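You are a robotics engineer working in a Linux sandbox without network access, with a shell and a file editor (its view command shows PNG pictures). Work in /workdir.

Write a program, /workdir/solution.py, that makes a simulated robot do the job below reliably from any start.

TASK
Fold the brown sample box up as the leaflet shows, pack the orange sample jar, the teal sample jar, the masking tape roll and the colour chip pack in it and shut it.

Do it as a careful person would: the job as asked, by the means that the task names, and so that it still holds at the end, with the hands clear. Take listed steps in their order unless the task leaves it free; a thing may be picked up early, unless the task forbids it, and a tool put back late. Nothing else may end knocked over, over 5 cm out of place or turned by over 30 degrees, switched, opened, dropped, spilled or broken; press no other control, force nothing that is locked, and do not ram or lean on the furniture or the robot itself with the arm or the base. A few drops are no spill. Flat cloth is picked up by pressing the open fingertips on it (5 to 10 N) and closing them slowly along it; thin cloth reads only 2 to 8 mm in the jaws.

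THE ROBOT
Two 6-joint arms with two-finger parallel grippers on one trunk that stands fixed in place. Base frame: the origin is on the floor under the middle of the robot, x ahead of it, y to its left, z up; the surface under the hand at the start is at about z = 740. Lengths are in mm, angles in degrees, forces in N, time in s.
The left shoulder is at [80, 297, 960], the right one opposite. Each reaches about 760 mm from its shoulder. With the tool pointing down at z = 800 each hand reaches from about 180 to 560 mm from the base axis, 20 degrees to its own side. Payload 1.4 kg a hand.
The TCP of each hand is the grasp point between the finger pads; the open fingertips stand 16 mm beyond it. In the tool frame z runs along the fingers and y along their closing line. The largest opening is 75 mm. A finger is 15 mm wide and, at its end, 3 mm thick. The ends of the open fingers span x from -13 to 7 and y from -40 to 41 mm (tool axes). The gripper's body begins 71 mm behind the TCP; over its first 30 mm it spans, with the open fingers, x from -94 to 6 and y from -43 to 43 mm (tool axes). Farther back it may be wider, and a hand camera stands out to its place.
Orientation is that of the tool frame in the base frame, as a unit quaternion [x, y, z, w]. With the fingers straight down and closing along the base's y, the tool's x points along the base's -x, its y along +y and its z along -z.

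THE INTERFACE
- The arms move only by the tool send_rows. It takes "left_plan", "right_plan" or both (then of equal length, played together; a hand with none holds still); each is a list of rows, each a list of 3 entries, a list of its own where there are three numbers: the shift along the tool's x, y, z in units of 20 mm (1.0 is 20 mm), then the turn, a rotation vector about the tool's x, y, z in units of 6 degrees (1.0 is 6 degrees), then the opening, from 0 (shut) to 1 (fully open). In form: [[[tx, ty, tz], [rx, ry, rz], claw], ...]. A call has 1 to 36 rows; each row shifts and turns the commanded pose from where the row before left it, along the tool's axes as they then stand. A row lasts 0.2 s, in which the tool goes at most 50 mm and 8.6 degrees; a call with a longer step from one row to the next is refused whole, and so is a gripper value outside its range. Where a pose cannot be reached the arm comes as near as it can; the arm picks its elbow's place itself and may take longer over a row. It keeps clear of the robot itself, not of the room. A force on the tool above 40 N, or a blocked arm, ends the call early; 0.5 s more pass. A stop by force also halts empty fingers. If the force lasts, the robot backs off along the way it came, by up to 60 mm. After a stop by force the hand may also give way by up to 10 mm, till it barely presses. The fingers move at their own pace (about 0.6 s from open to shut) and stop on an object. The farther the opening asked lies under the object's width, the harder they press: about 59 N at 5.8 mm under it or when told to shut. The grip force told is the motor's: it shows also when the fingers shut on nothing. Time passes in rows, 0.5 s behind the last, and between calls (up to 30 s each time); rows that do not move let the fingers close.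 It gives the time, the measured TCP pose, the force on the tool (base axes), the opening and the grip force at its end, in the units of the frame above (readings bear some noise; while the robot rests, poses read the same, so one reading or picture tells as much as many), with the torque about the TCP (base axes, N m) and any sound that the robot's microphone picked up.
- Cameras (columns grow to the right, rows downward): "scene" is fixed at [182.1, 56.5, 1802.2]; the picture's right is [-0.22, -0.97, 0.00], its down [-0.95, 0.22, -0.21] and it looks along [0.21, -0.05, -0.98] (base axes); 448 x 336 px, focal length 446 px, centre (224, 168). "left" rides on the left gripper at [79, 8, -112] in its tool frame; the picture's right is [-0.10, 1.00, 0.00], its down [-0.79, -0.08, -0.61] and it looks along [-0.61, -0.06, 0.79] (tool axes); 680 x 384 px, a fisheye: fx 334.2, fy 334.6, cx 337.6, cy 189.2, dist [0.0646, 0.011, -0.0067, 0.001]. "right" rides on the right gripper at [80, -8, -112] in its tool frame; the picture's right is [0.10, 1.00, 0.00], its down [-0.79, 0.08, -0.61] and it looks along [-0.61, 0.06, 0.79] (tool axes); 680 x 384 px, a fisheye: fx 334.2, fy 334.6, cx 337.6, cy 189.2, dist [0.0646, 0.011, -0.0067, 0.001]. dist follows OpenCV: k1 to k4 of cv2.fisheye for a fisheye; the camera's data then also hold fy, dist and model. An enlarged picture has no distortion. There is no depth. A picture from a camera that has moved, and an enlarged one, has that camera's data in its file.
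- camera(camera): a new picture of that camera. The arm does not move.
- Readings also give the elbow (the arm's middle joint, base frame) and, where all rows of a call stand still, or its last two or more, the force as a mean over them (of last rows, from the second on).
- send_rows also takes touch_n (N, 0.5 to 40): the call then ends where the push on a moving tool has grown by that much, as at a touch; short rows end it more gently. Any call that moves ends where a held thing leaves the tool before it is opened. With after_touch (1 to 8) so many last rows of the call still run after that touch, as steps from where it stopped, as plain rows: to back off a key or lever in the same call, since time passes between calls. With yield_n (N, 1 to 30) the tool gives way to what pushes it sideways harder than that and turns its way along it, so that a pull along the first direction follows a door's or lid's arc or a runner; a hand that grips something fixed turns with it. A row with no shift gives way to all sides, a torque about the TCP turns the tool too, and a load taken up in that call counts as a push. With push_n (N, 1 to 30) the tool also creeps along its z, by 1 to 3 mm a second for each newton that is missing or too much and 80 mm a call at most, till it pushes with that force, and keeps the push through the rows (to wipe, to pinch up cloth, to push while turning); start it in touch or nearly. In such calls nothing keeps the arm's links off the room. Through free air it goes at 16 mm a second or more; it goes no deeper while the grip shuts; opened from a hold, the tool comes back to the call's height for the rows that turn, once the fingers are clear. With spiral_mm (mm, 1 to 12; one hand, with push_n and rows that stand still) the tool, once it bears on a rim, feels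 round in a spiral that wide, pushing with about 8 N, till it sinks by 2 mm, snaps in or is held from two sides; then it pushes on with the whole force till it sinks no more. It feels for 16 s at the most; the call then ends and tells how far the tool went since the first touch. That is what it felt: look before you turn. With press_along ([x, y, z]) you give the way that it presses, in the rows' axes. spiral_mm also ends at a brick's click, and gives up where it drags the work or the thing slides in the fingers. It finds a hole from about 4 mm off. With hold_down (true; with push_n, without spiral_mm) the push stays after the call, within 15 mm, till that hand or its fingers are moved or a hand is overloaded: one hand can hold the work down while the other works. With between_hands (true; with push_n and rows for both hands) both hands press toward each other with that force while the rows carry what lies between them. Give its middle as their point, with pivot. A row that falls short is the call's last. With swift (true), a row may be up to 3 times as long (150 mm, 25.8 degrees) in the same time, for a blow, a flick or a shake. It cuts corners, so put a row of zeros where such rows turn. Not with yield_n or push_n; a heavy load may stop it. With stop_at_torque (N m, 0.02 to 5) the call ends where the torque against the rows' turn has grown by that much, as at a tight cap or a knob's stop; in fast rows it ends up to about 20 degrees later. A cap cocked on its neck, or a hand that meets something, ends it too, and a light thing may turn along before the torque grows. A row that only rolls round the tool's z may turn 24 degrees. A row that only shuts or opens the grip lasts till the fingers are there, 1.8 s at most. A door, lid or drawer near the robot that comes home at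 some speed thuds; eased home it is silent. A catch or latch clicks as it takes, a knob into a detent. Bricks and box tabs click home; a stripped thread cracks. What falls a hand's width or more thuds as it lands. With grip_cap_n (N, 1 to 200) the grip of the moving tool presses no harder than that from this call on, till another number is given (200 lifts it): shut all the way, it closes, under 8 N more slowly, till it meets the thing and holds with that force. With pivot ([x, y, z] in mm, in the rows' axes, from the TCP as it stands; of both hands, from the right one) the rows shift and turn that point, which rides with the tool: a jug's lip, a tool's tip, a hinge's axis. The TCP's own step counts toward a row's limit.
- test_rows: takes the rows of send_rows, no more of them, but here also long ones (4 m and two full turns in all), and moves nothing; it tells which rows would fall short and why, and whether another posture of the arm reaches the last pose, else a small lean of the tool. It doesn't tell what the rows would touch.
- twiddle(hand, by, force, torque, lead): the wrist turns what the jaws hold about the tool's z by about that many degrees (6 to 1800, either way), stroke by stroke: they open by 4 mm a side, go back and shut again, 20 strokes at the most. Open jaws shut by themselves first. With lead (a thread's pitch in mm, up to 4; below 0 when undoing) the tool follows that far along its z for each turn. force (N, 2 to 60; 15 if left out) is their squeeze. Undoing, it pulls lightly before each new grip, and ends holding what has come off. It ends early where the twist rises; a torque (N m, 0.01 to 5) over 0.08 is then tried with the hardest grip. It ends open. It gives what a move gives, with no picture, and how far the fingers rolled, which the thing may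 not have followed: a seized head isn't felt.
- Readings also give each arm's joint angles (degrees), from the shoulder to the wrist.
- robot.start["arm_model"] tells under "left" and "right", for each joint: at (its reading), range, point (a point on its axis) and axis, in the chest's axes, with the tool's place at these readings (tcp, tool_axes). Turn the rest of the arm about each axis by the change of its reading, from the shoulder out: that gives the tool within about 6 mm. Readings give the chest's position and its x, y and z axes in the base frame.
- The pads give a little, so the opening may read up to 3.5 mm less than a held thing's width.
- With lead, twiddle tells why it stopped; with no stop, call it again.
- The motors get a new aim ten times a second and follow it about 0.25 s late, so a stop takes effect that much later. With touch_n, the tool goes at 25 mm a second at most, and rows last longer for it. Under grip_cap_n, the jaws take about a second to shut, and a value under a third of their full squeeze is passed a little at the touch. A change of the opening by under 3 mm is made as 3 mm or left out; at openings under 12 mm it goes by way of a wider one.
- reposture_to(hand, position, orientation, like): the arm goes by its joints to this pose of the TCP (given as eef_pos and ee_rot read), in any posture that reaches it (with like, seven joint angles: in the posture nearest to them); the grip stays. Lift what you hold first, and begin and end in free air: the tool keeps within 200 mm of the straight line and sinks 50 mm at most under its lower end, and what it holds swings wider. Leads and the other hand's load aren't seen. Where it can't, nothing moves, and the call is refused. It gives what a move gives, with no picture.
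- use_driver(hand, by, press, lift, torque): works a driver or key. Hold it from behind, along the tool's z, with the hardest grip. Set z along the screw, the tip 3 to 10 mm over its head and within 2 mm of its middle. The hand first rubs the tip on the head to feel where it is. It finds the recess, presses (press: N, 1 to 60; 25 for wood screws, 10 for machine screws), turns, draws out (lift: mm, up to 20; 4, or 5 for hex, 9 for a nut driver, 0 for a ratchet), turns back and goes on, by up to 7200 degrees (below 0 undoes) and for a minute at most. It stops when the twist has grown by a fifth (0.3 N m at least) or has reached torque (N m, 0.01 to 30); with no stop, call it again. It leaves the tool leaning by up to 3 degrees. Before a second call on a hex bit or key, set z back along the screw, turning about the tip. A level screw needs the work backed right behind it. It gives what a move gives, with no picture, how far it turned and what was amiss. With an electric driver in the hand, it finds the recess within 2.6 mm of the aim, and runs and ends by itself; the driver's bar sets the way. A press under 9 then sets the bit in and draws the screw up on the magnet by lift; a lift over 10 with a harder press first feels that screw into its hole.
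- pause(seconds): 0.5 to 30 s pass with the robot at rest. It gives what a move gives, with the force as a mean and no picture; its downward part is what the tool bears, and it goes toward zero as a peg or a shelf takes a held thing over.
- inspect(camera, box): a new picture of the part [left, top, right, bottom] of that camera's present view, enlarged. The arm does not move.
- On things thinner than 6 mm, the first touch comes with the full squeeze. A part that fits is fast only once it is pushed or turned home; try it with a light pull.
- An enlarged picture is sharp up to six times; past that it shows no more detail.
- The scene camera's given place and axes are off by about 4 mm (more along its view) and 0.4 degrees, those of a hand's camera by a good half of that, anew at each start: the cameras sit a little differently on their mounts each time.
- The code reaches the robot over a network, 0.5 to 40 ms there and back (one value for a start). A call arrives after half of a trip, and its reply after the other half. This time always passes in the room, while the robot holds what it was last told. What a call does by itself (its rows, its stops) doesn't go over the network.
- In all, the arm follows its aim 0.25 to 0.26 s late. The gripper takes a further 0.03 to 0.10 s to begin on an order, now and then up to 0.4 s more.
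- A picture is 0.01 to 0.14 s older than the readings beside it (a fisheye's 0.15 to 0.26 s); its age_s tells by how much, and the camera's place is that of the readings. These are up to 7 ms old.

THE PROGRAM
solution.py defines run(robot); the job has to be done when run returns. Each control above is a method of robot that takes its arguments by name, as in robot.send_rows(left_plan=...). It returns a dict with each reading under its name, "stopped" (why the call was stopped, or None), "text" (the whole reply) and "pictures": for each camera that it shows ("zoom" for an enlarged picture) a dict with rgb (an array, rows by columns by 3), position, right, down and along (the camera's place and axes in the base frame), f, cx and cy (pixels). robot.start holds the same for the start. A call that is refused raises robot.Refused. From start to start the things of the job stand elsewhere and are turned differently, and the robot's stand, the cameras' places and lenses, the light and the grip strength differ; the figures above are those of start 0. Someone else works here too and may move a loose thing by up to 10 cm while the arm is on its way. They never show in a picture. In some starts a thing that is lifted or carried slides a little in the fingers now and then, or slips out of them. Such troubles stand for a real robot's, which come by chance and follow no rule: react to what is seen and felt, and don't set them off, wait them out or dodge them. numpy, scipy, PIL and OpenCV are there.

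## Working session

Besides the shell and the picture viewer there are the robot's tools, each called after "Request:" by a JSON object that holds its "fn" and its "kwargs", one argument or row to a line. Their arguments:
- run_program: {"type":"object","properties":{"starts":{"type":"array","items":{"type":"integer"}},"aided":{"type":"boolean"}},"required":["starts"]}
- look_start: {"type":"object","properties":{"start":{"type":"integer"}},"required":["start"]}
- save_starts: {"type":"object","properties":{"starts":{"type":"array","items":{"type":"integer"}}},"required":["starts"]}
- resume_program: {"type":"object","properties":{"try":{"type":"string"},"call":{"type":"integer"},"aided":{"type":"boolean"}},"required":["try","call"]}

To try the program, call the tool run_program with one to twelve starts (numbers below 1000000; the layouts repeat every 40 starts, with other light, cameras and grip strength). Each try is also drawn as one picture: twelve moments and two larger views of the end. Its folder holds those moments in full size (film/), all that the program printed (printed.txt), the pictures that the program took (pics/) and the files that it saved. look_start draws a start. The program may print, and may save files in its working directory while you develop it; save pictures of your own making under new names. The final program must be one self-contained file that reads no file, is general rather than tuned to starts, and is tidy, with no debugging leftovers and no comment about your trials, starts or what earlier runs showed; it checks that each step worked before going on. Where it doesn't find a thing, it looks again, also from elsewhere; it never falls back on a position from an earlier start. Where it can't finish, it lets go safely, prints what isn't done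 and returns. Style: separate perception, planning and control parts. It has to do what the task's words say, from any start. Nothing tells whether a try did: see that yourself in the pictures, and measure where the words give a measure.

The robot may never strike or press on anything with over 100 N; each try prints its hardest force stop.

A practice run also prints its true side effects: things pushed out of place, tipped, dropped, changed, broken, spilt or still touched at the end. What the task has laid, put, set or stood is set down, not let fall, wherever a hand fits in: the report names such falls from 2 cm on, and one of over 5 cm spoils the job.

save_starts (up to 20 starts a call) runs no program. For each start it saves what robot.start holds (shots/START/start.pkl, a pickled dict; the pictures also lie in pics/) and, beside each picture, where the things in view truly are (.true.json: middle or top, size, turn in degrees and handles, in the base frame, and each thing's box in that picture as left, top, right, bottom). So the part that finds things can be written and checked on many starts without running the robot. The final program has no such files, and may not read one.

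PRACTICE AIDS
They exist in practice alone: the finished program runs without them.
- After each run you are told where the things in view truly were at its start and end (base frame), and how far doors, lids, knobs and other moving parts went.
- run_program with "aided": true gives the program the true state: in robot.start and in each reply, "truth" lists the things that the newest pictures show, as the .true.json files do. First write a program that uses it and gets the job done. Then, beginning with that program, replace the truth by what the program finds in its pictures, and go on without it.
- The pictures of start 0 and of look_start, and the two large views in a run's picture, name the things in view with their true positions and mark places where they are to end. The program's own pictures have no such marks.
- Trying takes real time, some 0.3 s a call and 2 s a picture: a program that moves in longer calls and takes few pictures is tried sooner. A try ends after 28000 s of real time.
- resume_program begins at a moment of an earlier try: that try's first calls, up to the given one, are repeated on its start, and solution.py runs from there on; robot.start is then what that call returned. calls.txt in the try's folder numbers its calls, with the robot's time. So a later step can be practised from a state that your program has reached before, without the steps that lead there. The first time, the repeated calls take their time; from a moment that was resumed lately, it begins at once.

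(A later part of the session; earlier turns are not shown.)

```bash
cd /workdir && cat fin/e_planning.py
```

```text
# ---------------------------------------------------------------- planning: the hand's way through the room

PARK = {'left': pose([270, 450, 1000], rot(Y, -15) @ DOWN), 'right': pose([250, -520, 1020], rot(Y, -15) @ DOWN)}


def hand_shape():
    """Points on one finger, with y from its pad, and on the hand's body and camera."""
    finger = [(x, y, TIP - s) for s in range(8, 81, 8) for y in (0, min(3 + 0.3 * s, 24))
              for x in np.linspace(np.interp(s, (0, 20, 40, 54, 64, 70), (-6, -23, -40, -58, -78, -98)), 7, 3 + s // 10)]
    block = lambda *spans: list(itertools.product(*(np.linspace(a, b, int((b - a) / 18) + 2) for a, b in spans)))
    body = block((-96, 6), (-43, 43), (-88, -66)) + block((-73, -15), (-29, 29), (-200, -100))
    return np.array(finger), np.array(body + block((72, 100), (-20, 20), (-138, -107)))


FINGER, BODY = hand_shape()


def hand_points(T, width):
    finger = FINGER + [0, width / 2, 0]
    return apply(T, np.r_[finger, finger * [1, -1, 1], BODY])


def outward(hand, point):
    """Level direction from an arm's shoulder to a point."""
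    return unit([point[0] - 60, point[1] - 300 * SIDE[hand], 0])


def leant(hand, T, lean):
    """The pose with its fingers pointing farther away from the shoulder, their tips kept."""
    tip = apply(T, [0, 0, TIP])
    return about(tip, np.cross(outward(hand, tip), Z), lean) @ T


def eased(hand, T):
    """The pose, leant as far as reaching it takes."""
    return next((leant(hand, T, lean) for lean in range(0, 50, 2) if solve_arm(hand, leant(hand, T, lean))[1] > 2), T)


def route(arm, box, T, jaws):
    """A move through free air to a pose, high enough to pass the box."""
    hand, A = arm.hand, arm.goal.T
    for clear in (90, 140, 190, 240, 290):
        up, over = (eased(hand, pose([*P[:2, 3], max(P[2, 3], TABLE + TIP + clear)], P[:3, :3])) for P in (A, T))
        first, last = joints(hand, up), joints(hand, over)
        across = []
        for s in np.linspace(0, 1, int(abs(last - first).max() / 8) + 3)[1:]:
            across.append(chain(hand, (1 - s) * first + s * last))
            across[-1][2, 3] = max(across[-1][2, 3], (1 - s) * up[2, 3] + s * over[2, 3])
        if box.clearance(np.array([hand_points(P, OPEN) for P in across])) > 12:
            break
    steps = [Step(up, dwell=int(up[2, 3] > A[2, 3] + 5))] + [Step(P, jaws) for P in across]
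    steps[-1].dwell = 1
    return Move(*steps, Step(eased(hand, T), dwell=1), stride=35, turn=8)


class Plan:
    """Moves of one hand that begin in free air; `touches` are the panels that it is meant to meet."""

    def __init__(self, hand, box, moves, touches=(), cost=0.0):
        self.hand, self.moves, self.cost = hand, moves, cost
        self.steps = [step for move in moves for step in move.steps]
        self.poses = np.array([step.T for step in self.steps])
        self.box, self.touches = box, touches

    def shortfall(self):
        """How much nearer than is safe the hand comes to other panels."""
        points, width = [], OPEN
        for move in self.moves:
            for step in move.steps:
                width = width if step.jaws is None else step.jaws
                points.append(hand_points(step.T, width))
            width = width if move.jaws is None else move.jaws
        return max(0, 3 - self.box.clearance(np.array(points), self.touches))

    def shift(self, D):
        for step in self.steps:
            step.T = D @ step.T

    def room(self, offset, shifts=np.eye(4)):
        """Room that the arm has along the plan, also if the box stood shifted."""
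        poses = shifts[..., None, :, :] @ self.poses
        aims = poses + np.array([pose(2.5 * step.wrench[:3]) - np.eye(4) for step in self.steps])
        return np.minimum(room(self.hand, poses, offset), (body_clearance(aims) - 8) / 2).min(-1)

    def rating(self, offset, shifts=np.eye(4)):
        free = self.room(offset, shifts)
        return np.where(free > 0, np.minimum(free, 12), 3 * free - 20) - self.cost - 2 * self.shortfall


def plan_looks(arm, box, other, loose=(), turns=None, heights=(100, 160)):
    """Poses from which a hand's camera measures the box well, best first."""
    hand, view, prior = arm.hand, copy.copy(arm.view), foreknowledge(loose, ADRIFT if turns else LEVEL)
    poses = box.poses()
    middle = lambda name: apply(poses[name], [*np.mean(PANELS[name][3], 0), 0])
    targets = [middle(name) for name in ('base', 'back', loose[0] if loose else 'front')]
    weights = np.array([1, 1, 1, 3, 3, 3] + [0.5 * (name in loose) for name in HINGES])

    def aimed(target, height, yaw, pitch, roll, lean):
        R = rot(Z, bearing(*outward(hand, target)[:2])) @ rot(Y, -lean) @ rot(Z, yaw) @ DOWN @ rot(X, roll) @ rot(Y, pitch)
        ray, eye = R @ [-sin(27), 0, cos(27)], R @ (arm.calibration.mount[:3, 3] - TIP * Z)
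        return tip_pose(target - eye + ray * (TABLE + height + eye[2] - target[2]) / min(ray[2], -0.3), R)

    found = []
    for target, turn in itertools.product(targets, turns or itertools.product((-90, -45, 0, 45, 90), (-20, 0, 22), (0,))):
        tries = (aimed(target, height, *turn, lean) for height in heights for lean in (0, 12, 24, 36, -12))
        T = next((T for T in tries if arm.room(T) > 6 and box.clearance(hand_points(T, OPEN)) > 25), None)
        if T is None or gap(T, other.goal.T)[0] < 260:
            continue
        view.T = T @ arm.calibration.mount
        J = Marks(view, box, every=3).jacobian()
        doubt = np.sqrt(weights @ np.diag(np.linalg.inv(2 * J.T @ J + prior)))
        found.append((doubt + 0.001 * abs(joints(hand, T) - joints(hand, arm.goal.T)).max(), T))
    return [T for _, T in sorted(found, key=lambda entry: entry[0])]


def choose_place(box, table, tasks, arms, turnable):
    """Where on the table the box should lie so that each task has a plan within reach, and how much that gains."""
    turns = np.arange(-30, 31, 5) if turnable else box.place[2:]
    places = [box.place] + list(itertools.product(np.arange(300, 500, 10), np.arange(-340, -40, 10), turns))
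    shifts = np.array([box_pose(*place) for place in places]) @ inv(box.B)
    moved = lambda points: points @ shifts[:, :3, :3].swapaxes(1, 2) + shifts[:, None, :3, 3]
    corners, base = box.corners(), moved(box.corners()[:4])
    low = corners[corners[:, 2] < TABLE + 45]
    rim = moved(np.r_[low, (low + np.roll(low, 1, 0)) / 2, box.at(0, 140)[None]])
    trespass = np.max([table.edge + 3 - base[..., 0].min(1), rim[..., 0].max(1) - table.edge - 380,
                       table.right + 10 - moved(corners)[..., 1].min(1), 28 - table.from_tray(rim).min(1)], 0)
    keep = np.r_[0, np.flatnonzero(trespass <= max(0, trespass[1:].min()))]
    rating = np.min([np.max([plan.rating(arms[plan.hand].calibration.offset, shifts[keep]) for plan in plans], 0)
                     for plans in tasks], 0) - 0.5 * np.maximum(trespass[keep], 0)
    away = abs(np.array(places)[keep] - box.place) @ [0.01, 0.01, 0.03]
    best = np.argmax(rating - away)
    return box_pose(*places[keep[best]]), rating[best] - rating[0]


def plan_drag(box, B):
    """Both fingertips press on the base and slide the box over the table; that cannot turn it."""
    shift, press = B[:3, 3] - box.B[:3, 3], 14
    slide = 0.62 * press * shift / (np.linalg.norm(shift) + 3)
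    for spot, yaw, lean in itertools.product(((0, 0), (-25, -25), (-25, 25)), (0, 90, 180, -90), (0, 20)):
        point = box.at(*spot, CARD / 2)
        R = box.B[:3, :3] @ rot(Z, yaw) @ DOWN
        R = max((R @ rot(Y, way * lean) for way in (1, -1)), key=lambda R: R[:, 2] @ outward('right', point))
        first, last = tip_pose(point, R), tip_pose(point + shift, R)
        pushed = lambda T, force, dwell=0: Step(T, None, force - press * Z, apply(T, TIP * Z), dwell=dwell)
        yield Plan('right', box, [
            Move(Step(pose(65 * Z) @ first, 60)),
            Move(pose(4 * Z) @ first, settle=2),
            Move(pushed(first, 0), lead=0),
            Move(pushed(first, slide), pushed(last, slide, 2), stride=12),
            Move(pushed(last, 0), last, pose(65 * Z) @ last)], ['base'], cost=lean / 5)


def grasp_pose(box, name, point, camera, lean=0):
    """Hand that comes down the face of a standing panel to take it between the pads."""
    P = box.poses()[name]
    normal = P[:3, 2]
    return tip_pose(apply(P, [*point, 0]), axes(-Z + normal * normal[2], camera * np.cross(Z, normal)) @ rot(Y, lean))


def plan_carry(box, B):
    """Takes a standing side between the pads and slides and turns the box by it."""
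    for (side, su), v, camera, lean in itertools.product((('near', -1), ('far', 1)), (0, -30), (1, -1), (0, 15, -15)):
        if box.angles[side] > 60:
            T = grasp_pose(box, side, (su * 124, v), camera, lean)
            way = [blend(box.B, B, s) @ inv(box.B) @ T for s in (0.25, 0.5, 0.75, 1)]
            yield Plan('right', box, [
                Move(Step(T @ pose(-45 * Z), 36)), Move(T, settle=2, jaws=0),
                Move(*way, stride=12, turn=3, settle=2, jaws=36), Move(way[-1] @ pose(-45 * Z))],
                branch(side), abs(lean) / 5 + abs(v) / 30)


# ---------------------------------------------------------------- planning: folds

class Section:
    """Finger poses in a cut across a level crease: a runs inward from it, roll leans the hand inward."""

    def __init__(self, box, name, along, camera, pitch=0):
        self.c, self.k = box.crease(name, along)
        self.n = np.cross(self.k, Z)
        _, point, axis, outline = PANELS[name]
        self.length = ((np.array(outline) - point) @ np.cross(Z, axis)[:2]).max()
        self.R = rot(self.n, pitch) @ axes(-Z, camera * self.k)
        self.inner = np.sign(self.R[:, 1] @ self.n)

    def spot(self, a, z=0.0):
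        return self.c + a * self.n + (CARD / 2 + z) * Z

    def hand(self, tip, roll, width):
        """The pose with the inner fingertip at a point; for the outer one, give a negative width."""
        return tip_pose(tip, rot(self.k, roll) @ self.R, self.inner * width / 2)

    def stand(self, a, roll, width, z=0.0):
        return self.hand(self.spot(a, z), roll, width)

    def on_panel(self, angle, radius, off=0.0):
        return self.c + rot(self.k, angle) @ (off * Z - radius * self.n)

    def edge(self, angle):
        return self.length * cos(angle), self.length * sin(angle)


def sections(box, name):
    """The cuts at which the right hand may take a panel, each with its cost."""
    along = -238 if 'wing' in name else 0 if name in ('near', 'far') else -15
    for camera, pitch in itertools.product((1, -1), (0, 10, -10)):
        yield Section(box, name, along, camera, pitch), abs(pitch) / 2


def pinch(cut, angle, roll, press, moment):
    """One fingertip sits in the crease, the other takes the panel's edge, and the hand rolls inward."""
    lean, flat = -2.8, angle < 8
    reach, height = cut.edge(angle)
    wide, width = min(OPEN, reach + 15), cut.edge(angle - lean)[0] - 4.5
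    at = cut.spot(-10 if angle < 4 else 3)
    jaws = lambda r: width - 3.2 * flat * (int(r > 5) + int(r > 22))
    return width, [
        Move(Step(cut.stand(9, lean, wide, height + 22), wide)),
        Move(cut.stand(9, lean, wide, 3), stride=12, settle=1.5),
        Move(Step(cut.stand(9, lean, wide), None, -18 * Z, at, dwell=1), lead=0),
        Move(Step(cut.stand(-1, lean, width + 2), None, -18 * Z + 2 * cut.n, at), lead=0, jaws=width),
        Move(*(Step(cut.stand(-2.5, r, width + 2), jaws(r), -press * Z + 3 * cut.n, cut.spot(-2.5), cut.k * moment * min(1, r / 23))
               for r in np.linspace(0, roll, 7)[1:]), turn=4, lead=0.7)]


def plan_crease(box, name):
    """Gives a flat panel its first bend."""
    for (cut, cost), roll in itertools.product(sections(box, name), (41, 35)):
        width, moves = pinch(cut, box.angles[name], roll, 18, 350)
        moves[-1].wait = 4
        moves.append(Move(Step(cut.stand(-2.5, 0.7 * roll, width + 16), width + 16, -5 * Z, cut.spot(-2.5), dwell=2),
                          cut.stand(5.5, 0.5 * roll, width + 24, 12), Step(cut.stand(7, 0, OPEN, 50), OPEN), turn=4))
        yield Plan('right', box, moves, branch(name) + lineage(name)[1:2], cost + (41 - roll))


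def plan_stand(box, name, held):
    """Closes a pinch on a bent panel into a clamp, and holds it over toward an angle."""
    angle, moment = box.angles[name], 300
    for (cut, cost), last in itertools.product(sections(box, name), {held - 90, min(held - 90, 42), min(held - 90, 28)}):
        roll = min(25, last)
        width, moves = pinch(cut, angle, roll, 16, moment)
        depth = cut.edge(angle + 2.5)[1]
        steps = [Step(cut.stand(-2.5, roll, width + 2), width, -4 * Z, cut.spot(-2.5), cut.k * moment)]
        for w in (35, 22, 12, 3):
            turned = roll + bearing(w, depth) + np.degrees(np.arcsin(CARD / np.hypot(w, depth)))
            radius = cut.length - np.sqrt(w * w + depth * depth - CARD ** 2)
            steps.append(Step(cut.hand(cut.on_panel(turned, radius, CARD / 2), roll, w), 0, -3 * Z, cut.c, cut.k * moment))
        steps[-1].dwell = 3
        clamp = lambda r, out=0: cut.hand(cut.on_panel(90 + r, radius + out), r, 0)
        rest = max(rest_angle(90 + last) - 90, -8)
        moves += [Move(*steps, stride=30),
                  Move(*(Step(clamp(r), 0, -4 * Z, cut.c, cut.k * moment) for r in np.linspace(roll, last, 4)[1:]), wait=10),
                  Move(*(Step(clamp(r), 0, -2 * Z, cut.c) for r in np.linspace(last, rest, 5)[1:]), jaws=50),
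                  Move(clamp(rest, 45))]
        yield Plan('right', box, moves, branch(name) + lineage(name)[1:2], cost + 4 * (last < held - 90) + (held - 90 - last) / 10)


def plan_overfold(box, name, held):
    """One fingertip pins the parent while the other pushes the standing panel over toward it."""
    press = 24
    for (cut, cost), roll in itertools.product(sections(box, name), (41, 36, 30)):
        a = min(58, cut.length + 8, 70 - cut.edge(box.angles[name])[0])
        pin, radius = cut.spot(a), a * sin(roll) / sin(135 - roll)

        def touch(angle):
            d = cut.on_panel(angle, radius, 1) - pin
            return bearing(-d @ cut.n, d[2]), np.linalg.norm(d)

        last = touch(135)[1] - 3
        moves = [
            Move(Step(cut.stand(a, 3, OPEN, cut.length + 8), OPEN)),
            Move(cut.stand(a, 3, OPEN, 3), stride=15, settle=1.5),
            Move(Step(cut.stand(a, 3, OPEN), None, -press * Z, pin), lead=0),
            Move(*(Step(cut.stand(a, r, OPEN), None, -press * Z + 7 * r / roll * cut.n, pin, cut.k * 4 * r)
                   for r in np.linspace(3, roll, 4)[1:]), turn=4, lead=0.7),
            Move(*(Step(cut.stand(a, roll, w - 2), w, -press * Z + 9 * cut.n, pin, cut.k * 150)
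                   for w in np.linspace(OPEN, last, int((OPEN - last) / 3.5) + 1)[1:]))]
        for r, w in (touch(angle) for angle in np.linspace(135, held, 3)[1:]):
            moves.append(Move(Step(cut.stand(a, r, w), w - 3, -(press + 4) * Z + 9 * cut.n, cut.spot(radius + 5), dwell=2), turn=2))
        moves[-1].wait = 10
        moves.append(Move(*(Step(cut.stand(a, r, w), w, -press * Z, pin) for r, w in ((roll, last + 4), (30, 52), (25, 62), (20, OPEN))),
                          Step(cut.stand(a, 5, OPEN), OPEN, -10 * Z, pin), cut.stand(a, 3, OPEN, 5), cut.stand(a, 3, OPEN, 70)))
        yield Plan('right', box, moves, branch(name) + lineage(name)[1:2], cost + (41 - roll) / 2)


def plan_ear(box, name, held):
    """Clamps an ear from above and twists it round its crease, then sets its side upright again."""
    side, start, press = PANELS[name][0], box.angles[name], 7
    su, sv = np.sign(np.mean(PANELS[name][3], 0))
    c, k = box.crease(name)
    middle = box.at(su * 85, sv * 30)
    for camera, lean, ahead in itertools.product((1, -1), (0, 12, -12), (0, 10, 20)):
        T = grasp_pose(box, name, (su * 124, sv * 120), camera, lean)
        if T[:3, 0] @ (T[:3, 3] - c) > 0:
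            T = grasp_pose(box, name, (su * 124, sv * 130), camera, lean)
        turned = lambda angle, tilt=min(box.angles[side], 87): box.carried(name, T, **{name: angle, side: tilt})
        first, rest = start + ahead, rest_angle(held)
        yield Plan('right', box, [
            Move(Step(turned(first, box.angles[side]) @ pose([0, 0, -40]), 36 + ahead)),
            Move(turned(first, box.angles[side]), settle=1, jaws=0),
            Move(*(Step(turned(a), 0, -press * Z, middle, k * 90 * (a > first)) for a in np.linspace(first, held, 18)),
                 turn=8, wait=10),
            Move(*(Step(turned(a), 0, -press * Z * (a > rest + 5), middle) for a in np.linspace(held, rest, 6)[1:]), turn=8),
            Move(Step(turned(rest, 95), 0, -5 * Z, dwell=2), jaws=36),
            Move(turned(rest, 92) @ pose([0, 0, -45]))], [name, side], abs(lean) / 4 + ahead / 8)


def plan_pin(box):
    """The shut right hand presses the base to the table."""
    spot = box.at(-20, -58, CARD / 2)
    for lean in (0, 12):
        R = box.B[:3, :3] @ rot(X, 10) @ rot(Y, -lean) @ DOWN
        yield Plan('right', box, [
            Move(Step(tip_pose(spot + 65 * Z, R), 0)),
            Move(tip_pose(spot + 3 * Z, R), settle=1.5),
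            Move(Step(tip_pose(spot, R), 0, -25 * Z, spot), lead=0)], ['base'], lean / 4)


def plan_raise_front(box):
    """The left hand's lower finger slips under the tongue and swings it up about the front crease."""
    for pitch in (10, 0, 20):
        cut = Section(box, 'front', 0, -1, pitch)

        def under(a, z, inward=0, up=0):
            return Step(cut.hand(cut.spot(a, z), -45, -45), 45, inward * cut.n + up * Z, cut.spot(a, z))

        def arc(angle, force=4.5):
            radius = np.interp(angle, (5, 40), (96, 88))
            return under(-radius * cos(angle), radius * sin(angle), force * sin(angle) + cos(angle), force * cos(angle))

        yield Plan('left', box, [
            Move(under(-122, 40)),
            Move(under(-122, 3), settle=1.5),
            Move(under(-97, 3, 1), stride=10),
            Move(*map(arc, (8, 16, 25, 35, 45, 55, 65, 75, 85, 95, 103)), stride=12, wait=8),
            Move(arc(85, 0), arc(70, 0), arc(55, 0), under(-95, 85), under(-115, 95), stride=15)],
            branch('front'), abs(pitch - 10) / 5)


def front_cuts(box):
    for along, pitch in ((0, 25), (0, 20), (-15, 30), (-25, 35)):
        yield Section(box, 'front', along, -1, pitch), abs(pitch - 25) / 3


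def astride(cut, a, z, roll, width, inward=0, up=0, thick=0):
    """A step of the left hand over the front wall, given by its inner fingertip."""
    return Step(cut.hand(cut.spot(a, z), roll, max(width, thick)), width, inward * cut.n + up * Z, cut.spot(a, z))


def plan_roll_over(box):
    """The outer finger stands the front wall up while the inner one rolls the top and the inner wall over the ears."""
    path = [(14, 64, -36, 34, 9, -12), (19, 56, -20, 27, 5, -18), (24, 48, -8, 27, 2, -17), (26, 40, -3, 27, 2, -15),
            (25, 30, 0, 27, 0, -12), (18, 22, 0, 20, 0, -8), (10, 20, 0, 12, 0, -6)]
    for cut, cost in front_cuts(box):
        moves = [Move(astride(cut, -85, 120, -45, 40)), Move(astride(cut, -70, 55, -45, 40), settle=1.5),
                 Move(astride(cut, -43, 55, -45, 40, 1), astride(cut, -8, 64, -45, 40, 4), astride(cut, 4, 68, -45, 40, 9, -5),
                      stride=8, turn=4)]
        moves += [Move(astride(cut, *point), stride=8, turn=4) for point in path]
        moves += [Move(astride(cut, 9, 20, 0, 12), jaws=26), Move(astride(cut, 17, 26, 0, 26), astride(cut, 17, 75, 0, 26))]
        yield Plan('left', box, moves, branch('front') + ['base', 'near front ear', 'far front ear'], cost)


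def plan_lock(box):
    """Squeezes the doubled wall and pushes it down until its tabs click into the base."""
    for cut, cost in front_cuts(box):
        moves = [Move(astride(cut, 24, 75, 0, 40)), Move(astride(cut, 24, 26, 0, 40), settle=1),
                 Move(astride(cut, 17, 26, 0, 26), jaws=0, grip=16)]
        moves += [Move(astride(cut, 8.5, 22, 0, 0, 0, -force, 9), lead=0) for force in (10, 20, 30)]
        moves += [Move(astride(cut, 8.5, 18, 0, 0, thick=9), lead=0, jaws=26), Move(astride(cut, 17, 26, 0, 26), astride(cut, 17, 75, 0, 26))]
        yield Plan('left', box, moves, branch('front') + ['base', 'near front ear', 'far front ear'], cost)


# ---------------------------------------------------------------- planning: what the arms will have to reach

def forecast_walls(box):
    up = box.changed(near=89, far=89)
    if box.angles['far'] < 60:
        return [plan_crease(box, 'near'), plan_crease(box, 'far'), plan_stand(box.changed(far=18), 'far', 148)]
    return [plan_crease(box, 'near'), plan_overfold(up.changed(near=78), 'near', 148), plan_crease(up, 'inner'),
            plan_raise_front(up), *(plan_ear(up, ear, 146) for ear in EARS)]


def forecast_front(box):
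    return [plan_pin(box), plan_roll_over(box)]


def forecast_wings(box):
    up = box.changed(**{'near wing': 88, 'far wing': 88})
    return [plan_crease(box, 'near wing'), plan_crease(box, 'far wing'),
            plan_stand(box.changed(**{'far wing': 18}), 'far wing', 149),
            plan_overfold(up.changed(**{'near wing': 78}), 'near wing', 149),
            plan_crease(up, 'flap'), plan_stand(up.changed(flap=18), 'flap', 100)]
```

```bash
cd /workdir && cat tools/d.sh && for s in 1 2; do echo "--- $s"; W=170 tools/d.sh 065 $s | tail -32; done
```

```text
#!/bin/bash
# d.sh run start [from-call] : compact dev log
awk -v a=${3:-0} '{n=$1; if($1=="!!")n=$2; if($1=="==")n=$3; sub(/-.*/,"",n); if(n+0>=a || n !~ /^[0-9]/) print}' /workdir/runs/$1_*start$2/dev.txt | sed -e 's/\. / /g; s/\.\]/]/g; s/  */ /g; s/\[ /[/g; s/ (the readings.*//; s/the force on the tool passed its limit/force/; s/the held thing left the tool/heldleft/; s/hand out of reach, approached as far as the arm can/REACH/; s/stopped in row/row/; s/ hand)/)/' | cut -c1-${W:-150}
--- 1
124-135 crease near room 13 cost 0 al 0.80/81 [5.8 -2.2 2.9 -0 ] 
137 see 0.93 [382 -292 10] err [-23.1 4.8 0.7] near 21/21(0.5) nfe 1/1(0.8) nbe -1/0(0.8) sh 0.97
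137-154 stand near 148 room 13 cost 6 al 0.76/77 [7.8 -0.3 2.6 -0.4] 
156 see 0.94 [382 -290 10] err [-19.8 3.5 0.6] near 77/78(0.2) nfe 0/0(0.3) nbe 0/0(0.3) sh 0.98
 !! 167 row 2 (right): heldleft
156-170 overfold near 148 room 13 cost 0 al 0.96/110 [0.2 0.2 -0.9 -0.2] 
173 see 0.70 [387 -292 9] err [-19.1 2.3 0.5] near 89/91(0.3) nfe -1/-25(0.7) nbe -2/-25(0.7) sh 0.61
== CK 174 t 386 next fold_ears real 551
174-187 crease inner room 36 cost 0 al 0.64/82 [2.2 6.3 -1.2 0.4] 
189 see 0.72 [387 -288 9] err [-20 7.6 0.7] inner 17/18(1.5) sh 0.68
 !! 202 right REACH: row 1 (row 1: the arm can't take that pose from this posture; short by 0.0 mm and 3.0 degrees)
189-203 ear near front ear 146 room 14 cost 0 al 0.60/129 [-1 -3.4 -0.6 -0.2] 
206 see 0.77 [399 -288 9] err [-20.5 6.3 0.6] nfe 87/87(0.5) near 89/91(0.4) nbe 3/-25(1.0) sh 0.93
206-220 ear far front ear 146 room 17 cost 1 al 0.93/176 [3.3 -1.6 -3.6 -0.7] 
222 see 0.75 [391 -294 9] err [-17.7 6.5 0.3] ffe 86/87(0.4) far 92/89(0.6) fbe -12/-14(1.3) sh 0.75
 !! 230 row 1 (right): force at 60 N
222-233 ear near back ear 146 room 39 cost 0 al 0.74/143 [-0.1 -4.9 -0.1 0.4] STOPPED
236 see 0.80 [401 -291 9] err [-18.2 4.3 0.9] nbe -22/-21(0.4) near 81/79(0.5) nfe 85/87(0.5) sh 0.61
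236-250 ear near back ear 149 room 25 cost 0 al 0.89/183 [2.1 -6.7 1.5 -0.6] 
252 see 0.91 [408 -294 12] err [-17.9 1.1 0.7] nbe 87/87(0.5) near 90/92(0.3) nfe 86/87(0.4) sh 0.93
252-266 ear far back ear 146 room 18 cost 2 al 0.93/164 [-1.2 1.8 -2.5 0.3] 
268 see 0.90 [404 -288 8] err [-18 1.5 0.7] fbe 84/84(0.4) far 89/89(0.6) ffe 87/87(0.7) sh 0.75
== CK 269 t 582 next raise_front real 845
269-275 pin room 40 cost 0 al 0.87/214 [-1 3.4 -1.5 0.4] 
278 see 0.88 [413 -289 7] err [-8.6 0.2 -0.1] 
278-287 raise_front room 42 cost 0 al 0.56/166 [-10.2 -1.3 1 -0.3] 
289 see 0.92 [409 -289 6] err [-13.1 0.1 -0.6] front 24/23(0.6) inner 17/18(1.5) nfe 87/87(0.8) ffe 86/87(0.6) sh 0.81
289-300 raise_front room 41 cost 0 al 0.58/218 [-5.2 -2.3 0.7 0.1] 
302 see 0.95 [409 -289 6] err [-13.3 0.3 -0.8] front 25/24(0.6) inner 16/19(1.5) nfe 88/87(0.8) ffe 86/87(0.6) sh 0.85
302-311 raise_front room 41 cost 0 al 0.56/217 [-4 -2.1 0.7 0.2] 
313 see 0.94 [409 -289 6] err [-11.7 -0.1 -0.7] front 25/24(0.6) inner 16/19(1.5) nfe 87/87(0.8) ffe 85/87(0.6) sh 0.85
FAILED in raise_front the front wall would not stay up
--- 2
302-316 ear near back ear 146 room 33 cost 0 al 0.95/185 [0.9 -7 -2.5 -0.1] 
318 see 0.92 [432 -165 28] err [-1.1 1.6 0.5] nbe 83/83(0.4) near 87/88(0.3) nfe 88/89(0.4) sh 0.90
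318-332 ear far back ear 146 room 10 cost 2 al 0.92/193 [0.9 -0.6 -2.4 0.3] 
334 see 0.90 [429 -163 24] err [-0.9 -1.5 0.3] fbe 85/85(0.4) far 91/90(0.7) ffe 86/86(0.5) sh 0.75
== CK 335 t 747 next raise_front real 913
335-343 pin room 30 cost 0 al 0.91/190 [-2.1 5.2 -2.4 0.8] 
346 see 0.87 [426 -158 25] err [-5.1 2.3 0.5] 
348 al 0.39/168 [3.9 1.4 4.2 1.1]
350 see 0.88 [424 -159 24] err [-7.2 0.9 0.2] 
352 al 0.37/175 [5.8 1.4 4.6 1.3]
354 see 0.88 [424 -159 24] err [-7.2 1.2 0.2] 
356 al 0.40/158 [5.7 0.7 5.2 1.2]
358 see 0.87 [422 -158 24] err [-8.5 2.7 0.1] 
346-358 raise_front room 12 cost 0 al 0.40/158 [5.7 0.7 5.2 1.2] STOPPED
360 see 0.93 [427 -160 25] err [-3.7 1.4 0.6] front 3/0(1.6) inner 12/18(3.4) nfe 87/89(1.0) ffe 84/86(0.8) sh 0.82
362 al 0.37/175 [3.1 -0.1 5.7 1 ]
364 see 0.88 [424 -159 24] err [-6.2 1.7 0.1] 
366 al 0.37/175 [6 -0.3 4.4 1.4]
368 see 0.86 [423 -159 24] err [-6.7 1.9 0.1] 
370 al 0.38/175 [5.3 -0.1 4.4 1.3]
372 see 0.87 [424 -159 24] err [-6.4 1.9 0 ] 
360-372 raise_front room 12 cost 0 al 0.38/175 [5.3 -0.1 4.4 1.3] STOPPED
374 see 0.92 [428 -159 24] err [-2.4 1.6 0.5] front 3/0(1.5) inner 12/18(3.3) nfe 86/89(1.0) ffe 84/86(0.8) sh 0.79
376 al 0.36/173 [2 0.2 5.4 0.9]
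378 see 0.86 [423 -160 24] err [-6.9 1.4 -0 ] 
380 al 0.38/174 [5.6 0.2 4.8 1.4]
382 see 0.86 [423 -159 24] err [-7.5 2.5 0 ] 
384 al 0.36/175 [6.1 -1.3 5.9 1.4]
386 see 0.87 [423 -159 24] err [-6.8 1.7 0 ] 
374-386 raise_front room 11 cost 0 al 0.36/175 [6.1 -1.3 5.9 1.4] STOPPED
388 see 0.91 [427 -160 24] err [-3.2 1 0.3] front 3/0(1.5) inner 12/18(3.3) nfe 87/89(1.0) ffe 84/86(0.8) sh 0.81
FAILED in raise_front the front wall would not stay up
```

```bash
cd /workdir && cat tools/f.py && cat exp/lid.py && for f in exp/e41.py exp/e42.py exp/e44.py exp/e45.py; do echo "# $f"; cat $f; done
```

```text
import pickle,sys,glob,json,time
for _f in sorted(glob.glob('/workdir/fin/*.py')): exec(open(_f).read())
np.set_printoptions(precision=1,suppress=True,linewidth=200)
_s=open('/workdir/tools/v.py').read(); exec(_s[_s.index('def load'):])
_s=open('/workdir/tools/layouts.py').read(); exec(_s[:_s.index('if __name__')])
_h=open('/workdir/dev/hook.py').read(); exec(_h[_h.index('def freeze'):_h.index('def checkpoint')])
def rdir(run,start): return glob.glob(f'/workdir/runs/{run}_*{start}')[0] if start is not None else glob.glob(f'/workdir/runs/{run}_*')[0]
def logs(run,start=None): return {r['n']:r for r in pickle.load(open(rdir(run,start)+'/log.pkl','rb'))}
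def fits(run,start=None):
    out=[]; view=None
    for f in pickle.load(open(rdir(run,start)+'/fits.pkl','rb')):
        view=thaw(f['view'],None,{}) or view
        out.append(dict(f,view=view,args=thaw(f['args'],None,{}),fit=thaw(f['fit'],None,{})))
    return out
def ckjob(run,start=None,i=-1):
    f=sorted(glob.glob(rdir(run,start)+'/ck_*.pkl'),key=lambda f:float(f.split('ck_')[1].split('_')[0]))[i]
    return thaw(pickle.load(open(f,'rb'))[0],None,{})
def trace(run,start,a,b,name,hand='right',along=0):
    L=logs(run,start); box=[f for f in fits(run,start) if f['n']<=a][-1]['fit'].box; box=box.changed(box_pose(*box.place))
    cut=Section(box,name,along,1)
    for n in range(a+1,b+1):
        r=L[n]; x=r['arms'][hand]; o=''
        if x['force'] is None: continue
        for T in (x['at'],x['goal']):
            inner=np.sign(T[:3,1]@cut.n); t=apply(T,[0,inner*x['width']/2,16])-cut.spot(0)
            o+=' a%6.1f z%6.1f k%5.1f roll%6.1f yaw%5.1f |'%(t@cut.n,t[2],t@cut.k,bearing(-T[2,2],-T[:3,2]@cut.n),np.degrees(np.arcsin(T[:3,1]@cut.k)))
        F=np.array(x['force']); g=re.search(hand+r'_finger_force: ([\d.]+)',r['text'])[1]
        print(n,r['control'][:5],o,'w%5.1f g%5s'%(x['width'],g),'F n%4.0f k%4.0f z%4.0f'%(F@cut.n,F@cut.k,F[2]),'STOP'*('stopped in' in r['text']))
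def hold_front(self, press=8):
    rig, arm, box = self.rig, self.rig.arms['left'], self.box
    cut = Section(box, 'front', 53, 0, -1, 25)
    T = cut.hand(cut.spot(3.4, 25), 0, 0)
    self.hover(T @ pose([0, 0, -45]), 40, arm=arm)
    rig.move(arm, [T]); rig.settle(arm, 1.5)
    rig.jaws(arm, 0, grip_cap_n=200)
    rig.move(arm, [Step(T, 0, -press * Z)], lead=0)
    self.note('holding', arm=arm)
    return T

def let_front(self, T):
    rig, arm, box = self.rig, self.rig.arms['left'], self.box
    rig.move(arm, [Step(T)], lead=0)
    rig.jaws(arm, 26)
    up = T @ pose([0, 0, -38])
    out = pose(box.B[:3, :3] @ [0, 70, 10]) @ up
    rig.move(arm, [up, out])
    self.note('let go', arm=arm)

def raise_lid(self, top=84):
    rig, arm, box = self.rig, self.arm, self.box
    T = self.grasp_pose('flap', (-25, -326), 1)
    T = max((self.grasp_pose('flap', (-25, -326), c) for c in (1, -1)), key=lambda T: margin('right', [T]))
    carried = lambda angle: box.poses(back=angle)['flap'] @ inv(box.poses()['flap']) @ T
    print([round(margin('right', [carried(a)])) for a in range(0, 91, 10)])
    self.hover(T @ pose([0, 0, -40]), 36)
    rig.move(arm, [T]); rig.settle(arm); rig.jaws(arm, 0, grip_cap_n=200)
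    top = max(a for a in range(30, top + 1, 2) if margin('right', [carried(b) for b in range(0, a + 1, 2)]) > 2)
    rig.move(arm, [carried(a) for a in np.linspace(0, top, 15)])
    self.note('up')
    rig.call('pause', seconds=10)
    rest = rest_angle(top)
    rig.move(arm, [carried(a) for a in np.linspace(top, rest, 6)])
    rig.jaws(arm, 36)
    rig.move(arm, [eased('right', carried(rest) @ pose([0, 0, -40]))])
    self.note('free')

def on_lid(self, total, force=0, r=135, off=0, down=0):
    box = self.box
    P = box.poses(back=min(total, 90), lid=max(total - 90, 0))['lid']
    tip = apply(P, [0, -139.3 - r, -3.5 - off])
    tilt = np.interp(total, (70, 90, 110, 130, 150, 180), (55, 50, 40, 30, 15, 0))
    pitch = np.interp(total, (110, 180), (20, 5))
    R = box.B[:3, :3] @ rot(X, tilt) @ rot(Y, -pitch) @ DOWN
    return Step(tip_pose(tip, R), 0, force * P[:3, 2] - down * Z, tip)

def backstop(self, press=14):
    rig, arm, box = self.rig, self.rig.arms['left'], self.box
    cut = Section(box, 'front', 53, 0, -1, 20)
    foot = cut.spot(-50, -CARD)
    T = cut.outer(foot, -45, 60)
    self.hover(pose(-25 * cut.n + 40 * Z) @ T, 60, arm=arm)
    rig.move(arm, [pose(3 * Z) @ T], stride=12); rig.settle(arm, 1.5)
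    rig.move(arm, [Step(T, 60, -press * Z, foot)], lead=0)
    self.note('stop', arm=arm)
    return T

def iron(self, total, scale=1.0):
    r = np.interp(total, (90, 110, 130, 150, 170), (40, 55, 85, 120, 140))
    return on_lid(self, total, scale * 380 / max(r, 70), r)

def raise_lid(self, top=80):
    rig, arm, box = self.rig, self.arm, self.box
    carried = lambda T, angle: box.poses(back=angle)['flap'] @ inv(box.poses()['flap']) @ T
    options = [self.grasp_pose('flap', (-10, -326), c) @ about(np.array([0, 0, TIP]), Y, p) for c in (1, -1) for p in (0, -10, -20, 10, 20)]
    T = max(options, key=lambda T: margin('right', [carried(T, a) for a in range(0, top + 1, 10)]))
    print([round(margin('right', [carried(T, a)])) for a in range(0, 91, 10)], T[:3, 2])
    self.hover(T @ pose([0, 0, -40]), 36)
    rig.move(arm, [T]); rig.settle(arm); rig.jaws(arm, 0, grip_cap_n=200)
    top = max(a for a in range(30, top + 1, 2) if margin('right', [carried(T, b) for b in range(0, a + 1, 2)]) > 2)
    rig.move(arm, [carried(T, a) for a in np.linspace(0, top, 15)])
    self.note('up')
    rig.call('pause', seconds=10)
    rest = rest_angle(top)
    rig.move(arm, [carried(T, a) for a in np.linspace(top, rest, 6)])
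    rig.jaws(arm, 36)
    rig.move(arm, [eased('right', carried(T, rest) @ pose([0, 0, -40]))])
    self.note('free')
    return rest

def corner(self, opening, push=1.0, r=62, back=0, hook=0):
    """Open jaws astride the lid's crease: upper tip on the lid, lower tip behind the back wall."""
    box = self.box
    P = box.poses(back=90, lid=90 - opening)['lid']
    upper = apply(P, [0, -139.3 - r, -CARD / 2])
    lower = box.at(0, -88.5, 40)
    d = inv(box.B)[:3, :3] @ (upper - lower)
    tilt = min(np.degrees(np.arctan2(d[2], d[1])), 58)
    R = box.B[:3, :3] @ rot(X, tilt) @ rot(Y, -np.interp(opening, (20, 70), (10, 20))) @ DOWN
    v = box.B[:3, 1]
    T = tip_pose(upper - back * v, R, np.sign(R[:, 1] @ v) * (OPEN / 2 + 1))
    return Step(T, OPEN, push * 380 / r * P[:3, 2] + hook * v, upper)
# exp/e41.py
def run(robot):
    f = resume(robot,'048',540); box=f.box; rig=f.rig; arm=f.arm; left=rig.arms['left']
    try:
        arm.resync(); rig.move(arm,[pose([0,0,70])@arm.goal.T])
        note=Folder.note; Folder.note=lambda s,t,*a,**k: note(s,t,*a,**k) if t in('over','free','up','rest','held') or t.startswith('over 2') else None
        cut=lambda: Section(box,'far wing',45.1,-238,-1,0)
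        f.lift(cut(),0,40); f.refresh()
        f.stand_up(cut(),box.angles['far wing'],58); f.refresh()
        cut=lambda: Section(box,'near wing',45.1,-238,-1,0)
        f.lift(cut(),0,40); f.refresh()
        f.stand_up(cut(),box.angles['near wing'],45); f.refresh()
        overfold(f,cut(),box.angles['near wing'],153); f.refresh(); checkpoint(f)
        cut=lambda: Section(box,'flap',45.7,-15,1)
        f.lift(cut(),0,40); f.refresh(); checkpoint(f)
        f.stand_up(cut(),box.angles['flap'],10,roll=10); f.refresh(); checkpoint(f)
        H=hold_front(f); rest=raise_lid(f); f.refresh(); checkpoint(f)
        rig.move(arm,[on_lid(f,rest,r=200,off=-30),on_lid(f,rest-10,r=190),on_lid(f,rest-10)],stride=15)
        rig.move(arm,[on_lid(f,a,2) for a in (45,60,75,90,100,110,120)],stride=15)
        rig.call('pause',seconds=10); f.note('held')
        rig.move(arm,[on_lid(f,a) for a in (110,90,70,55)],stride=15); f.note('rest')
        rig.move(left, [Step(H)], lead=0); rig.jaws(left, 36); rig.move(left,[H@pose([0,0,-55])]); f.refresh()
        S=backstop(f); f.refresh(); checkpoint(f)
    except Failure as e: print(e)
    finally: dump()
# exp/e42.py
def run(robot):
    f = resume(robot,'054',726); box=f.box; rig=f.rig; arm=f.arm; left=rig.arms['left']
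    try:
        H=left.goal.T; rest=42
        rig.move(arm,[Step(pose(box.B[:3,:3]@[0,-70,10])@arm.goal.T,0)])
        rig.move(arm,[on_lid(f,rest-8,r=215,off=15),on_lid(f,rest-10,r=180),on_lid(f,rest-10)],stride=15); f.note('under')
        rig.move(arm,[on_lid(f,a,2) for a in (45,60,75,90,100,110,120)],stride=15)
        rig.call('pause',seconds=10); f.note('held')
        rig.move(arm,[on_lid(f,a) for a in (110,90,70,55)],stride=15); f.note('rest')
        rig.move(left, [Step(H)], lead=0); rig.jaws(left, 36); rig.move(left,[H@pose([0,0,-55])]); f.refresh()
        S=backstop(f); f.refresh(); checkpoint(f)
        rig.move(arm,[corner(f,90,0,back=85)],stride=15); f.note('low')
        for g in ((90,),(75,60),(45,),(30,),(20,)):
            rig.move(arm,[corner(f,a) for a in g],stride=10); f.note('push %d'%g[-1])
        checkpoint(f)
    except Failure as e: print(e)
    finally: dump()
# exp/e44.py
def run(robot):
    f = resume(robot,'057',778); box=f.box; rig=f.rig; arm=f.arm; left=rig.arms['left']
    try:
        cut = Section(box, 'front', 53, 0, -1, 20); v=box.B[:3,1].copy(); B=box.B.copy()
        def face(vv,z,F=0,down=0):
            tip=box.at(0,vv+3,z)
            return Step(cut.hand(tip,-17,0),0,-F*v-down*Z,tip)
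        def where(tag):
            t=apply(inv(B)@left.at,[0,0,16]); r=apply(inv(B)@arm.at,[0,-37.5,16])
            rig.zoom(box.at(0,0,30),200); a=true_angles()
            print(CALLS[0],tag,'L',t[1:],'R',r[1:],'back',a['back'],'lid',a['lid'],'flap',a['flap'],'box v',apply(inv(B),true_box()[:3,3])[1].round(1),TRUTH['brown sample box']['yaw'])
            return a
        rig.move(arm,[corner(f,22,0.6)],stride=5); rig.settle(arm,2); where('low')
        for vv in (95,88,83,79,76,73,70,67,64):
            rig.move(left,[face(vv,60,np.interp(vv,(75,95),(3,0)))],stride=3); a=where('push %d'%vv)
            al=np.radians(180-a['back']-a['lid']); tv=-86.6+52.7*np.sin(np.radians(a['back']-90))+163.2*np.cos(al)+45.7*np.cos(al-np.radians(a['flap']))
            print('     tip v %.1f'%tv)
            if tv<75: break
        checkpoint(f)
        for a,p in ((16,1),(10,1.3)):
            rig.move(arm,[corner(f,a,p)],stride=5); where('down %d'%a)
        checkpoint(f)
    except Failure as e: print(e)
    finally: dump()
# exp/e45.py
def run(robot):
    f = resume(robot,'058',803); box=f.box; rig=f.rig; arm=f.arm; left=rig.arms['left']
    try:
        cut = Section(box, 'front', 53, 0, -1, 20); v=box.B[:3,1].copy(); B=box.B.copy()
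        def where(tag):
            t=apply(inv(B)@left.at,[0,0,16]); r=apply(inv(B)@arm.at,[0,-37.5,16])
            rig.zoom(box.at(0,0,30),200); a=true_angles()
            print(CALLS[0],tag,'L',t[1:],'R',r[1:],'back',a['back'],'lid',a['lid'],'flap',a['flap'],'box v',apply(inv(B),true_box()[:3,3])[1].round(1),TRUTH['brown sample box']['yaw'])
            return a
        L=left.goal.T
        rig.move(left,[Step(pose(8*v+8*Z)@L),Step(pose(25*v+50*Z)@L)],stride=5); where('left off')
        for a,p in ((5,1.3),(0,1.5),(0,2.5)):
            rig.move(arm,[corner(f,a,p)],stride=5); where('down %d'%a)
        checkpoint(f)
        R=box.B[:3,:3]@cut.R*0+cut.hand(np.zeros(3),-30,0)[:3,:3]
        tip=lambda z,F=0: Step(tip_pose(box.at(0,62,z),R),0,-F*Z,box.at(0,62,z))
        rig.move(left,[tip(80),tip(60)],stride=10); where('on')
        rig.move(left,[tip(54,12)],lead=0); where('pressed')
        rig.call('pause',seconds=10)
        checkpoint(f)
        rig.move(left,[tip(54,0),tip(110)],stride=10); where('left free')
        rig.move(arm,[corner(f,0,0)],stride=5); rig.move(arm,[pose(30*Z-15*v)@arm.goal.T],stride=5); where('right free')
        rig.call('pause',seconds=20); where('later')
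        checkpoint(f)
    except Failure as e: print(e)
    finally: dump()
```

```bash
cd /workdir && for s in 5 30; do echo "--- $s"; W=170 tools/d.sh 065 $s | grep -v "^[0-9]* cal\|table edge" | tail -26; done; echo; W=170 tools/d.sh 065 37 | tail -12
```

```text
--- 5
89-100 carry [420 -230 0] room 12 cost 3 al 0.89/150 [4.6 6.6 -0.8 0.7] 
102 see 0.81 [422 -220 1] err [-16.9 -4.9 -1.2] near -1/1(1.2) far 88/87(0.7) 
102-114 crease near room 15 cost 0 al 0.89/92 [10.3 1.8 6.6 -0.2] 
116 see 0.91 [431 -219 1] err [-13.9 -4 -1.3] near 4/4(0.6) nfe 1/0(0.7) nbe 1/0(1.2) sh 0.95
 !! 122 row 4 (right): force at 40 N
116-125 crease near room 13 cost 0 al 0.98/87 [7.2 0.5 5.4 -0.3] STOPPED
128 see 0.91 [431 -219 1] err [-14.8 -4.8 -1.1] near 4/4(0.6) nfe 1/0(0.7) nbe 1/0(0.9) sh 0.97
128-139 crease near room 13 cost 0 al 0.98/86 [6.5 0.5 4.6 -0.5] 
141 see 0.90 [441 -219 1] err [-13.8 -4.9 -1.1] near 5/5(0.6) nfe 1/1(0.7) nbe 0/1(1.1) sh 0.96
141-153 crease near room 11 cost 0 al 0.98/85 [6.1 0.9 4.9 -0.5] 
155 see 0.91 [445 -220 1] err [-13.1 -4.5 -1.4] near 24/24(0.5) nfe 1/1(0.4) nbe 0/1(12.0) sh 0.97
 !! 164 row 9 (right): heldleft
155-171 stand near 148 room 19 cost 7 al 0.96/83 [4 1.3 3.1 -0.4] 
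174 see 0.95 [443 -223 0] err [-13.1 -8 -0.6] near 68/69(0.2) nfe 1/0(0.4) nbe 0/1(0.3) sh 0.96
174-187 overfold near 148 room 16 cost 6 al 0.96/90 [0.4 3.2 -0.4 -0.2] 
189 see 0.93 [444 -225 0] err [-13.8 -9.5 -0.8] near 84/86(0.3) nfe -3/-3(0.4) nbe -4/-3(0.3) sh 0.97
189-202 overfold near 154 room 14 cost 6 al 0.92/100 [1.4 3.7 -0.6 -0 ] 
204 see 0.95 [445 -225 0] err [-13.9 -8.7 -1 ] near 89/90(0.3) nfe -17/-18(0.4) nbe -18/-18(0.4) sh 0.98
== CK 205 t 449 next fold_ears real 509
205-218 crease inner room 28 cost 0 al 0.78/74 [4.4 6.6 -1.3 -0.1] 
220 see 0.89 [445 -221 -0] err [-13.4 -3.4 -1.3] inner 17/17(1.5) sh 0.71
220-234 ear near front ear 146 room 35 cost 0 al 0.71/117 [0.5 0 0 0.1] 
236 see 0.87 [450 -222 -3] err [-13.4 -5.1 -1.7] nfe 86/86(0.4) near 89/90(0.3) nbe -17/-18(0.4) sh 0.86
236-250 ear far front ear 146 room 4 cost 0 al 0.79/144 [5.7 3.8 2.4 0.3] 
252 see 0.91 [450 -220 -1] err [-6.5 -2.7 -1.4] ffe -9/-9(1.0) far 72/70(0.9) fbe -11/-10(12.0) sh 0.83
FAILED in fold_ears the right arm cannot reach the box where it lies
--- 30
74-91 stand far 148 room 9 cost 0 al 0.90/79 [1.3 -1.8 -0.1 0.2] 
93 see 0.90 [451 -242 -22] err [-4.1 -3.1 -1 ] far 88/88(0.5) ffe -13/-13(0.4) fbe -1/-13(12.0) sh 0.87
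93-105 carry [410 -240 -10] room 12 cost 0 al 0.95/150 [4.7 3.1 -0.6 0.7] 
107 see 0.95 [415 -244 -9] err [-3.7 -4.4 -1.3] near -2/1(1.5) far 89/88(0.9) 
107-118 crease near room 13 cost 0 al 0.81/78 [9.1 4.3 4.8 0.2] 
120 see 0.90 [417 -240 -9] err [-4 0.6 -0.9] near 1/0(0.7) nfe 2/0(0.8) nbe 1/0(0.9) sh 0.97
120-132 crease near room 13 cost 0 al 0.81/77 [9.8 0.2 4 -0.4] 
134 see 0.89 [420 -242 -9] err [-4.4 -0.1 -1 ] near 0/0(0.7) nfe 2/0(0.8) nbe 1/0(0.9) sh 0.97
 !! 145 row 9 (right): heldleft
134-148 crease near room 13 cost 0 al 0.82/75 [8.3 -0.4 3.3 -0.5] 
151 see 0.89 [434 -245 -9] err [-3.8 0.3 -0.2] near 3/3(0.7) nfe 1/1(0.7) nbe 0/0(0.8) sh 0.97
151-162 crease near room 13 cost 0 al 0.83/76 [9.3 0.2 4.3 -0.5] 
164 see 0.89 [450 -248 -10] err [-3 0.2 -0.8] near 4/5(0.7) nfe 1/1(0.7) nbe 0/0(0.8) sh 0.97
164-175 crease near room 10 cost 0 al 0.83/76 [9 -0 4.1 -0.3] 
177 see 0.84 [459 -250 -10] err [-3.3 -0 -0.9] near 5/6(0.7) nfe 1/1(0.7) nbe 0/1(0.8) sh 0.97
177-190 crease near room 8 cost 0 al 0.82/77 [8.5 -0.2 3.7 -0.4] 
192 see 0.80 [465 -252 -10] err [-2.9 -0 -0.3] near 24/26(0.5) nfe 1/1(0.5) nbe 1/1(0.8) sh 0.80
 !! 198 row 4 (right): force at 40 N
192-201 stand near 148 room 15 cost 7 al 0.81/68 [7.3 1.6 2.6 -0.5] STOPPED
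204 see 0.91 [468 -257 -11] err [-1.8 -5 -0.7] near 25/26(0.5) nfe 1/1(0.5) nbe -5/1(1.7) sh 0.89
 !! 214 row 1 (right): heldleft
204-220 stand near 148 room 15 cost 7 al 0.77/71 [4.2 2.5 2.3 0 ] 
223 see 0.93 [467 -258 -11] err [-2 -4.7 -0.9] near 67/69(0.2) nfe 1/1(0.3) nbe -0/1(0.3) sh 0.96
223-236 overfold near 148 room 11 cost 6 al 0.89/94 [2.4 3.6 -0.3 -0 ] 
238 see 0.92 [469 -260 -11] err [-1.7 -5.6 -1.1] near 83/85(0.3) nfe -6/-5(0.4) nbe -6/-5(0.4) sh 0.93
FAILED in fold_sides the near panel would not stay up

329-347 roll_over room 24 cost 2 al 0.63/128 [1.3 3.5 -0.5 0 ] 
349 see 0.25 WEAK [403 -229 -2] err [10.5 -10.6 0.3] front 90/90(12.0) top 72/70(12.0) inner 104/106(12.0) 
349 seeW 0.31 WEAK [520 -213 -2] err [128.1 4.7 0.1] front 90/90(12.0) top 72/70(12.0) inner 104/106(12.0) 
351 see 0.24 WEAK [402 -228 -2] err [10.4 -10.3 0.4] front 90/90(12.0) top 72/70(12.0) inner 104/106(12.0) 
351 seeW 0.26 WEAK [522 -215 -3] err [129.9 2.8 -0.7] front 90/90(12.0) top 72/70(12.0) inner 104/106(12.0) 
353 see 0.24 WEAK [403 -228 -2] err [10.6 -10.4 0.3] front 90/90(12.0) top 72/70(12.0) inner 104/105(12.0) 
353 seeW 0.27 WEAK [523 -216 -2] err [131 2.5 -0.3] front 90/90(12.0) top 72/70(12.0) inner 104/105(12.0) 
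355 see 0.26 WEAK [402 -228 -2] err [10.5 -10.4 0.4] front 90/90(12.0) top 72/70(12.0) inner 104/105(12.0) 
355 seeW 0.29 WEAK [521 -213 -2] err [128.5 4.8 0.2] front 90/90(12.0) top 72/70(12.0) inner 104/105(12.0) 
357 see 0.25 WEAK [403 -228 -2] err [10.5 -10.5 0.3] front 90/90(12.0) top 72/70(12.0) inner 104/105(12.0) 
357 seeW 0.30 WEAK [519 -213 -1] err [127.2 4.7 0.9] front 90/90(12.0) top 72/70(12.0) inner 104/105(12.0) 
FAILED in lock_front the box could not be made out
```

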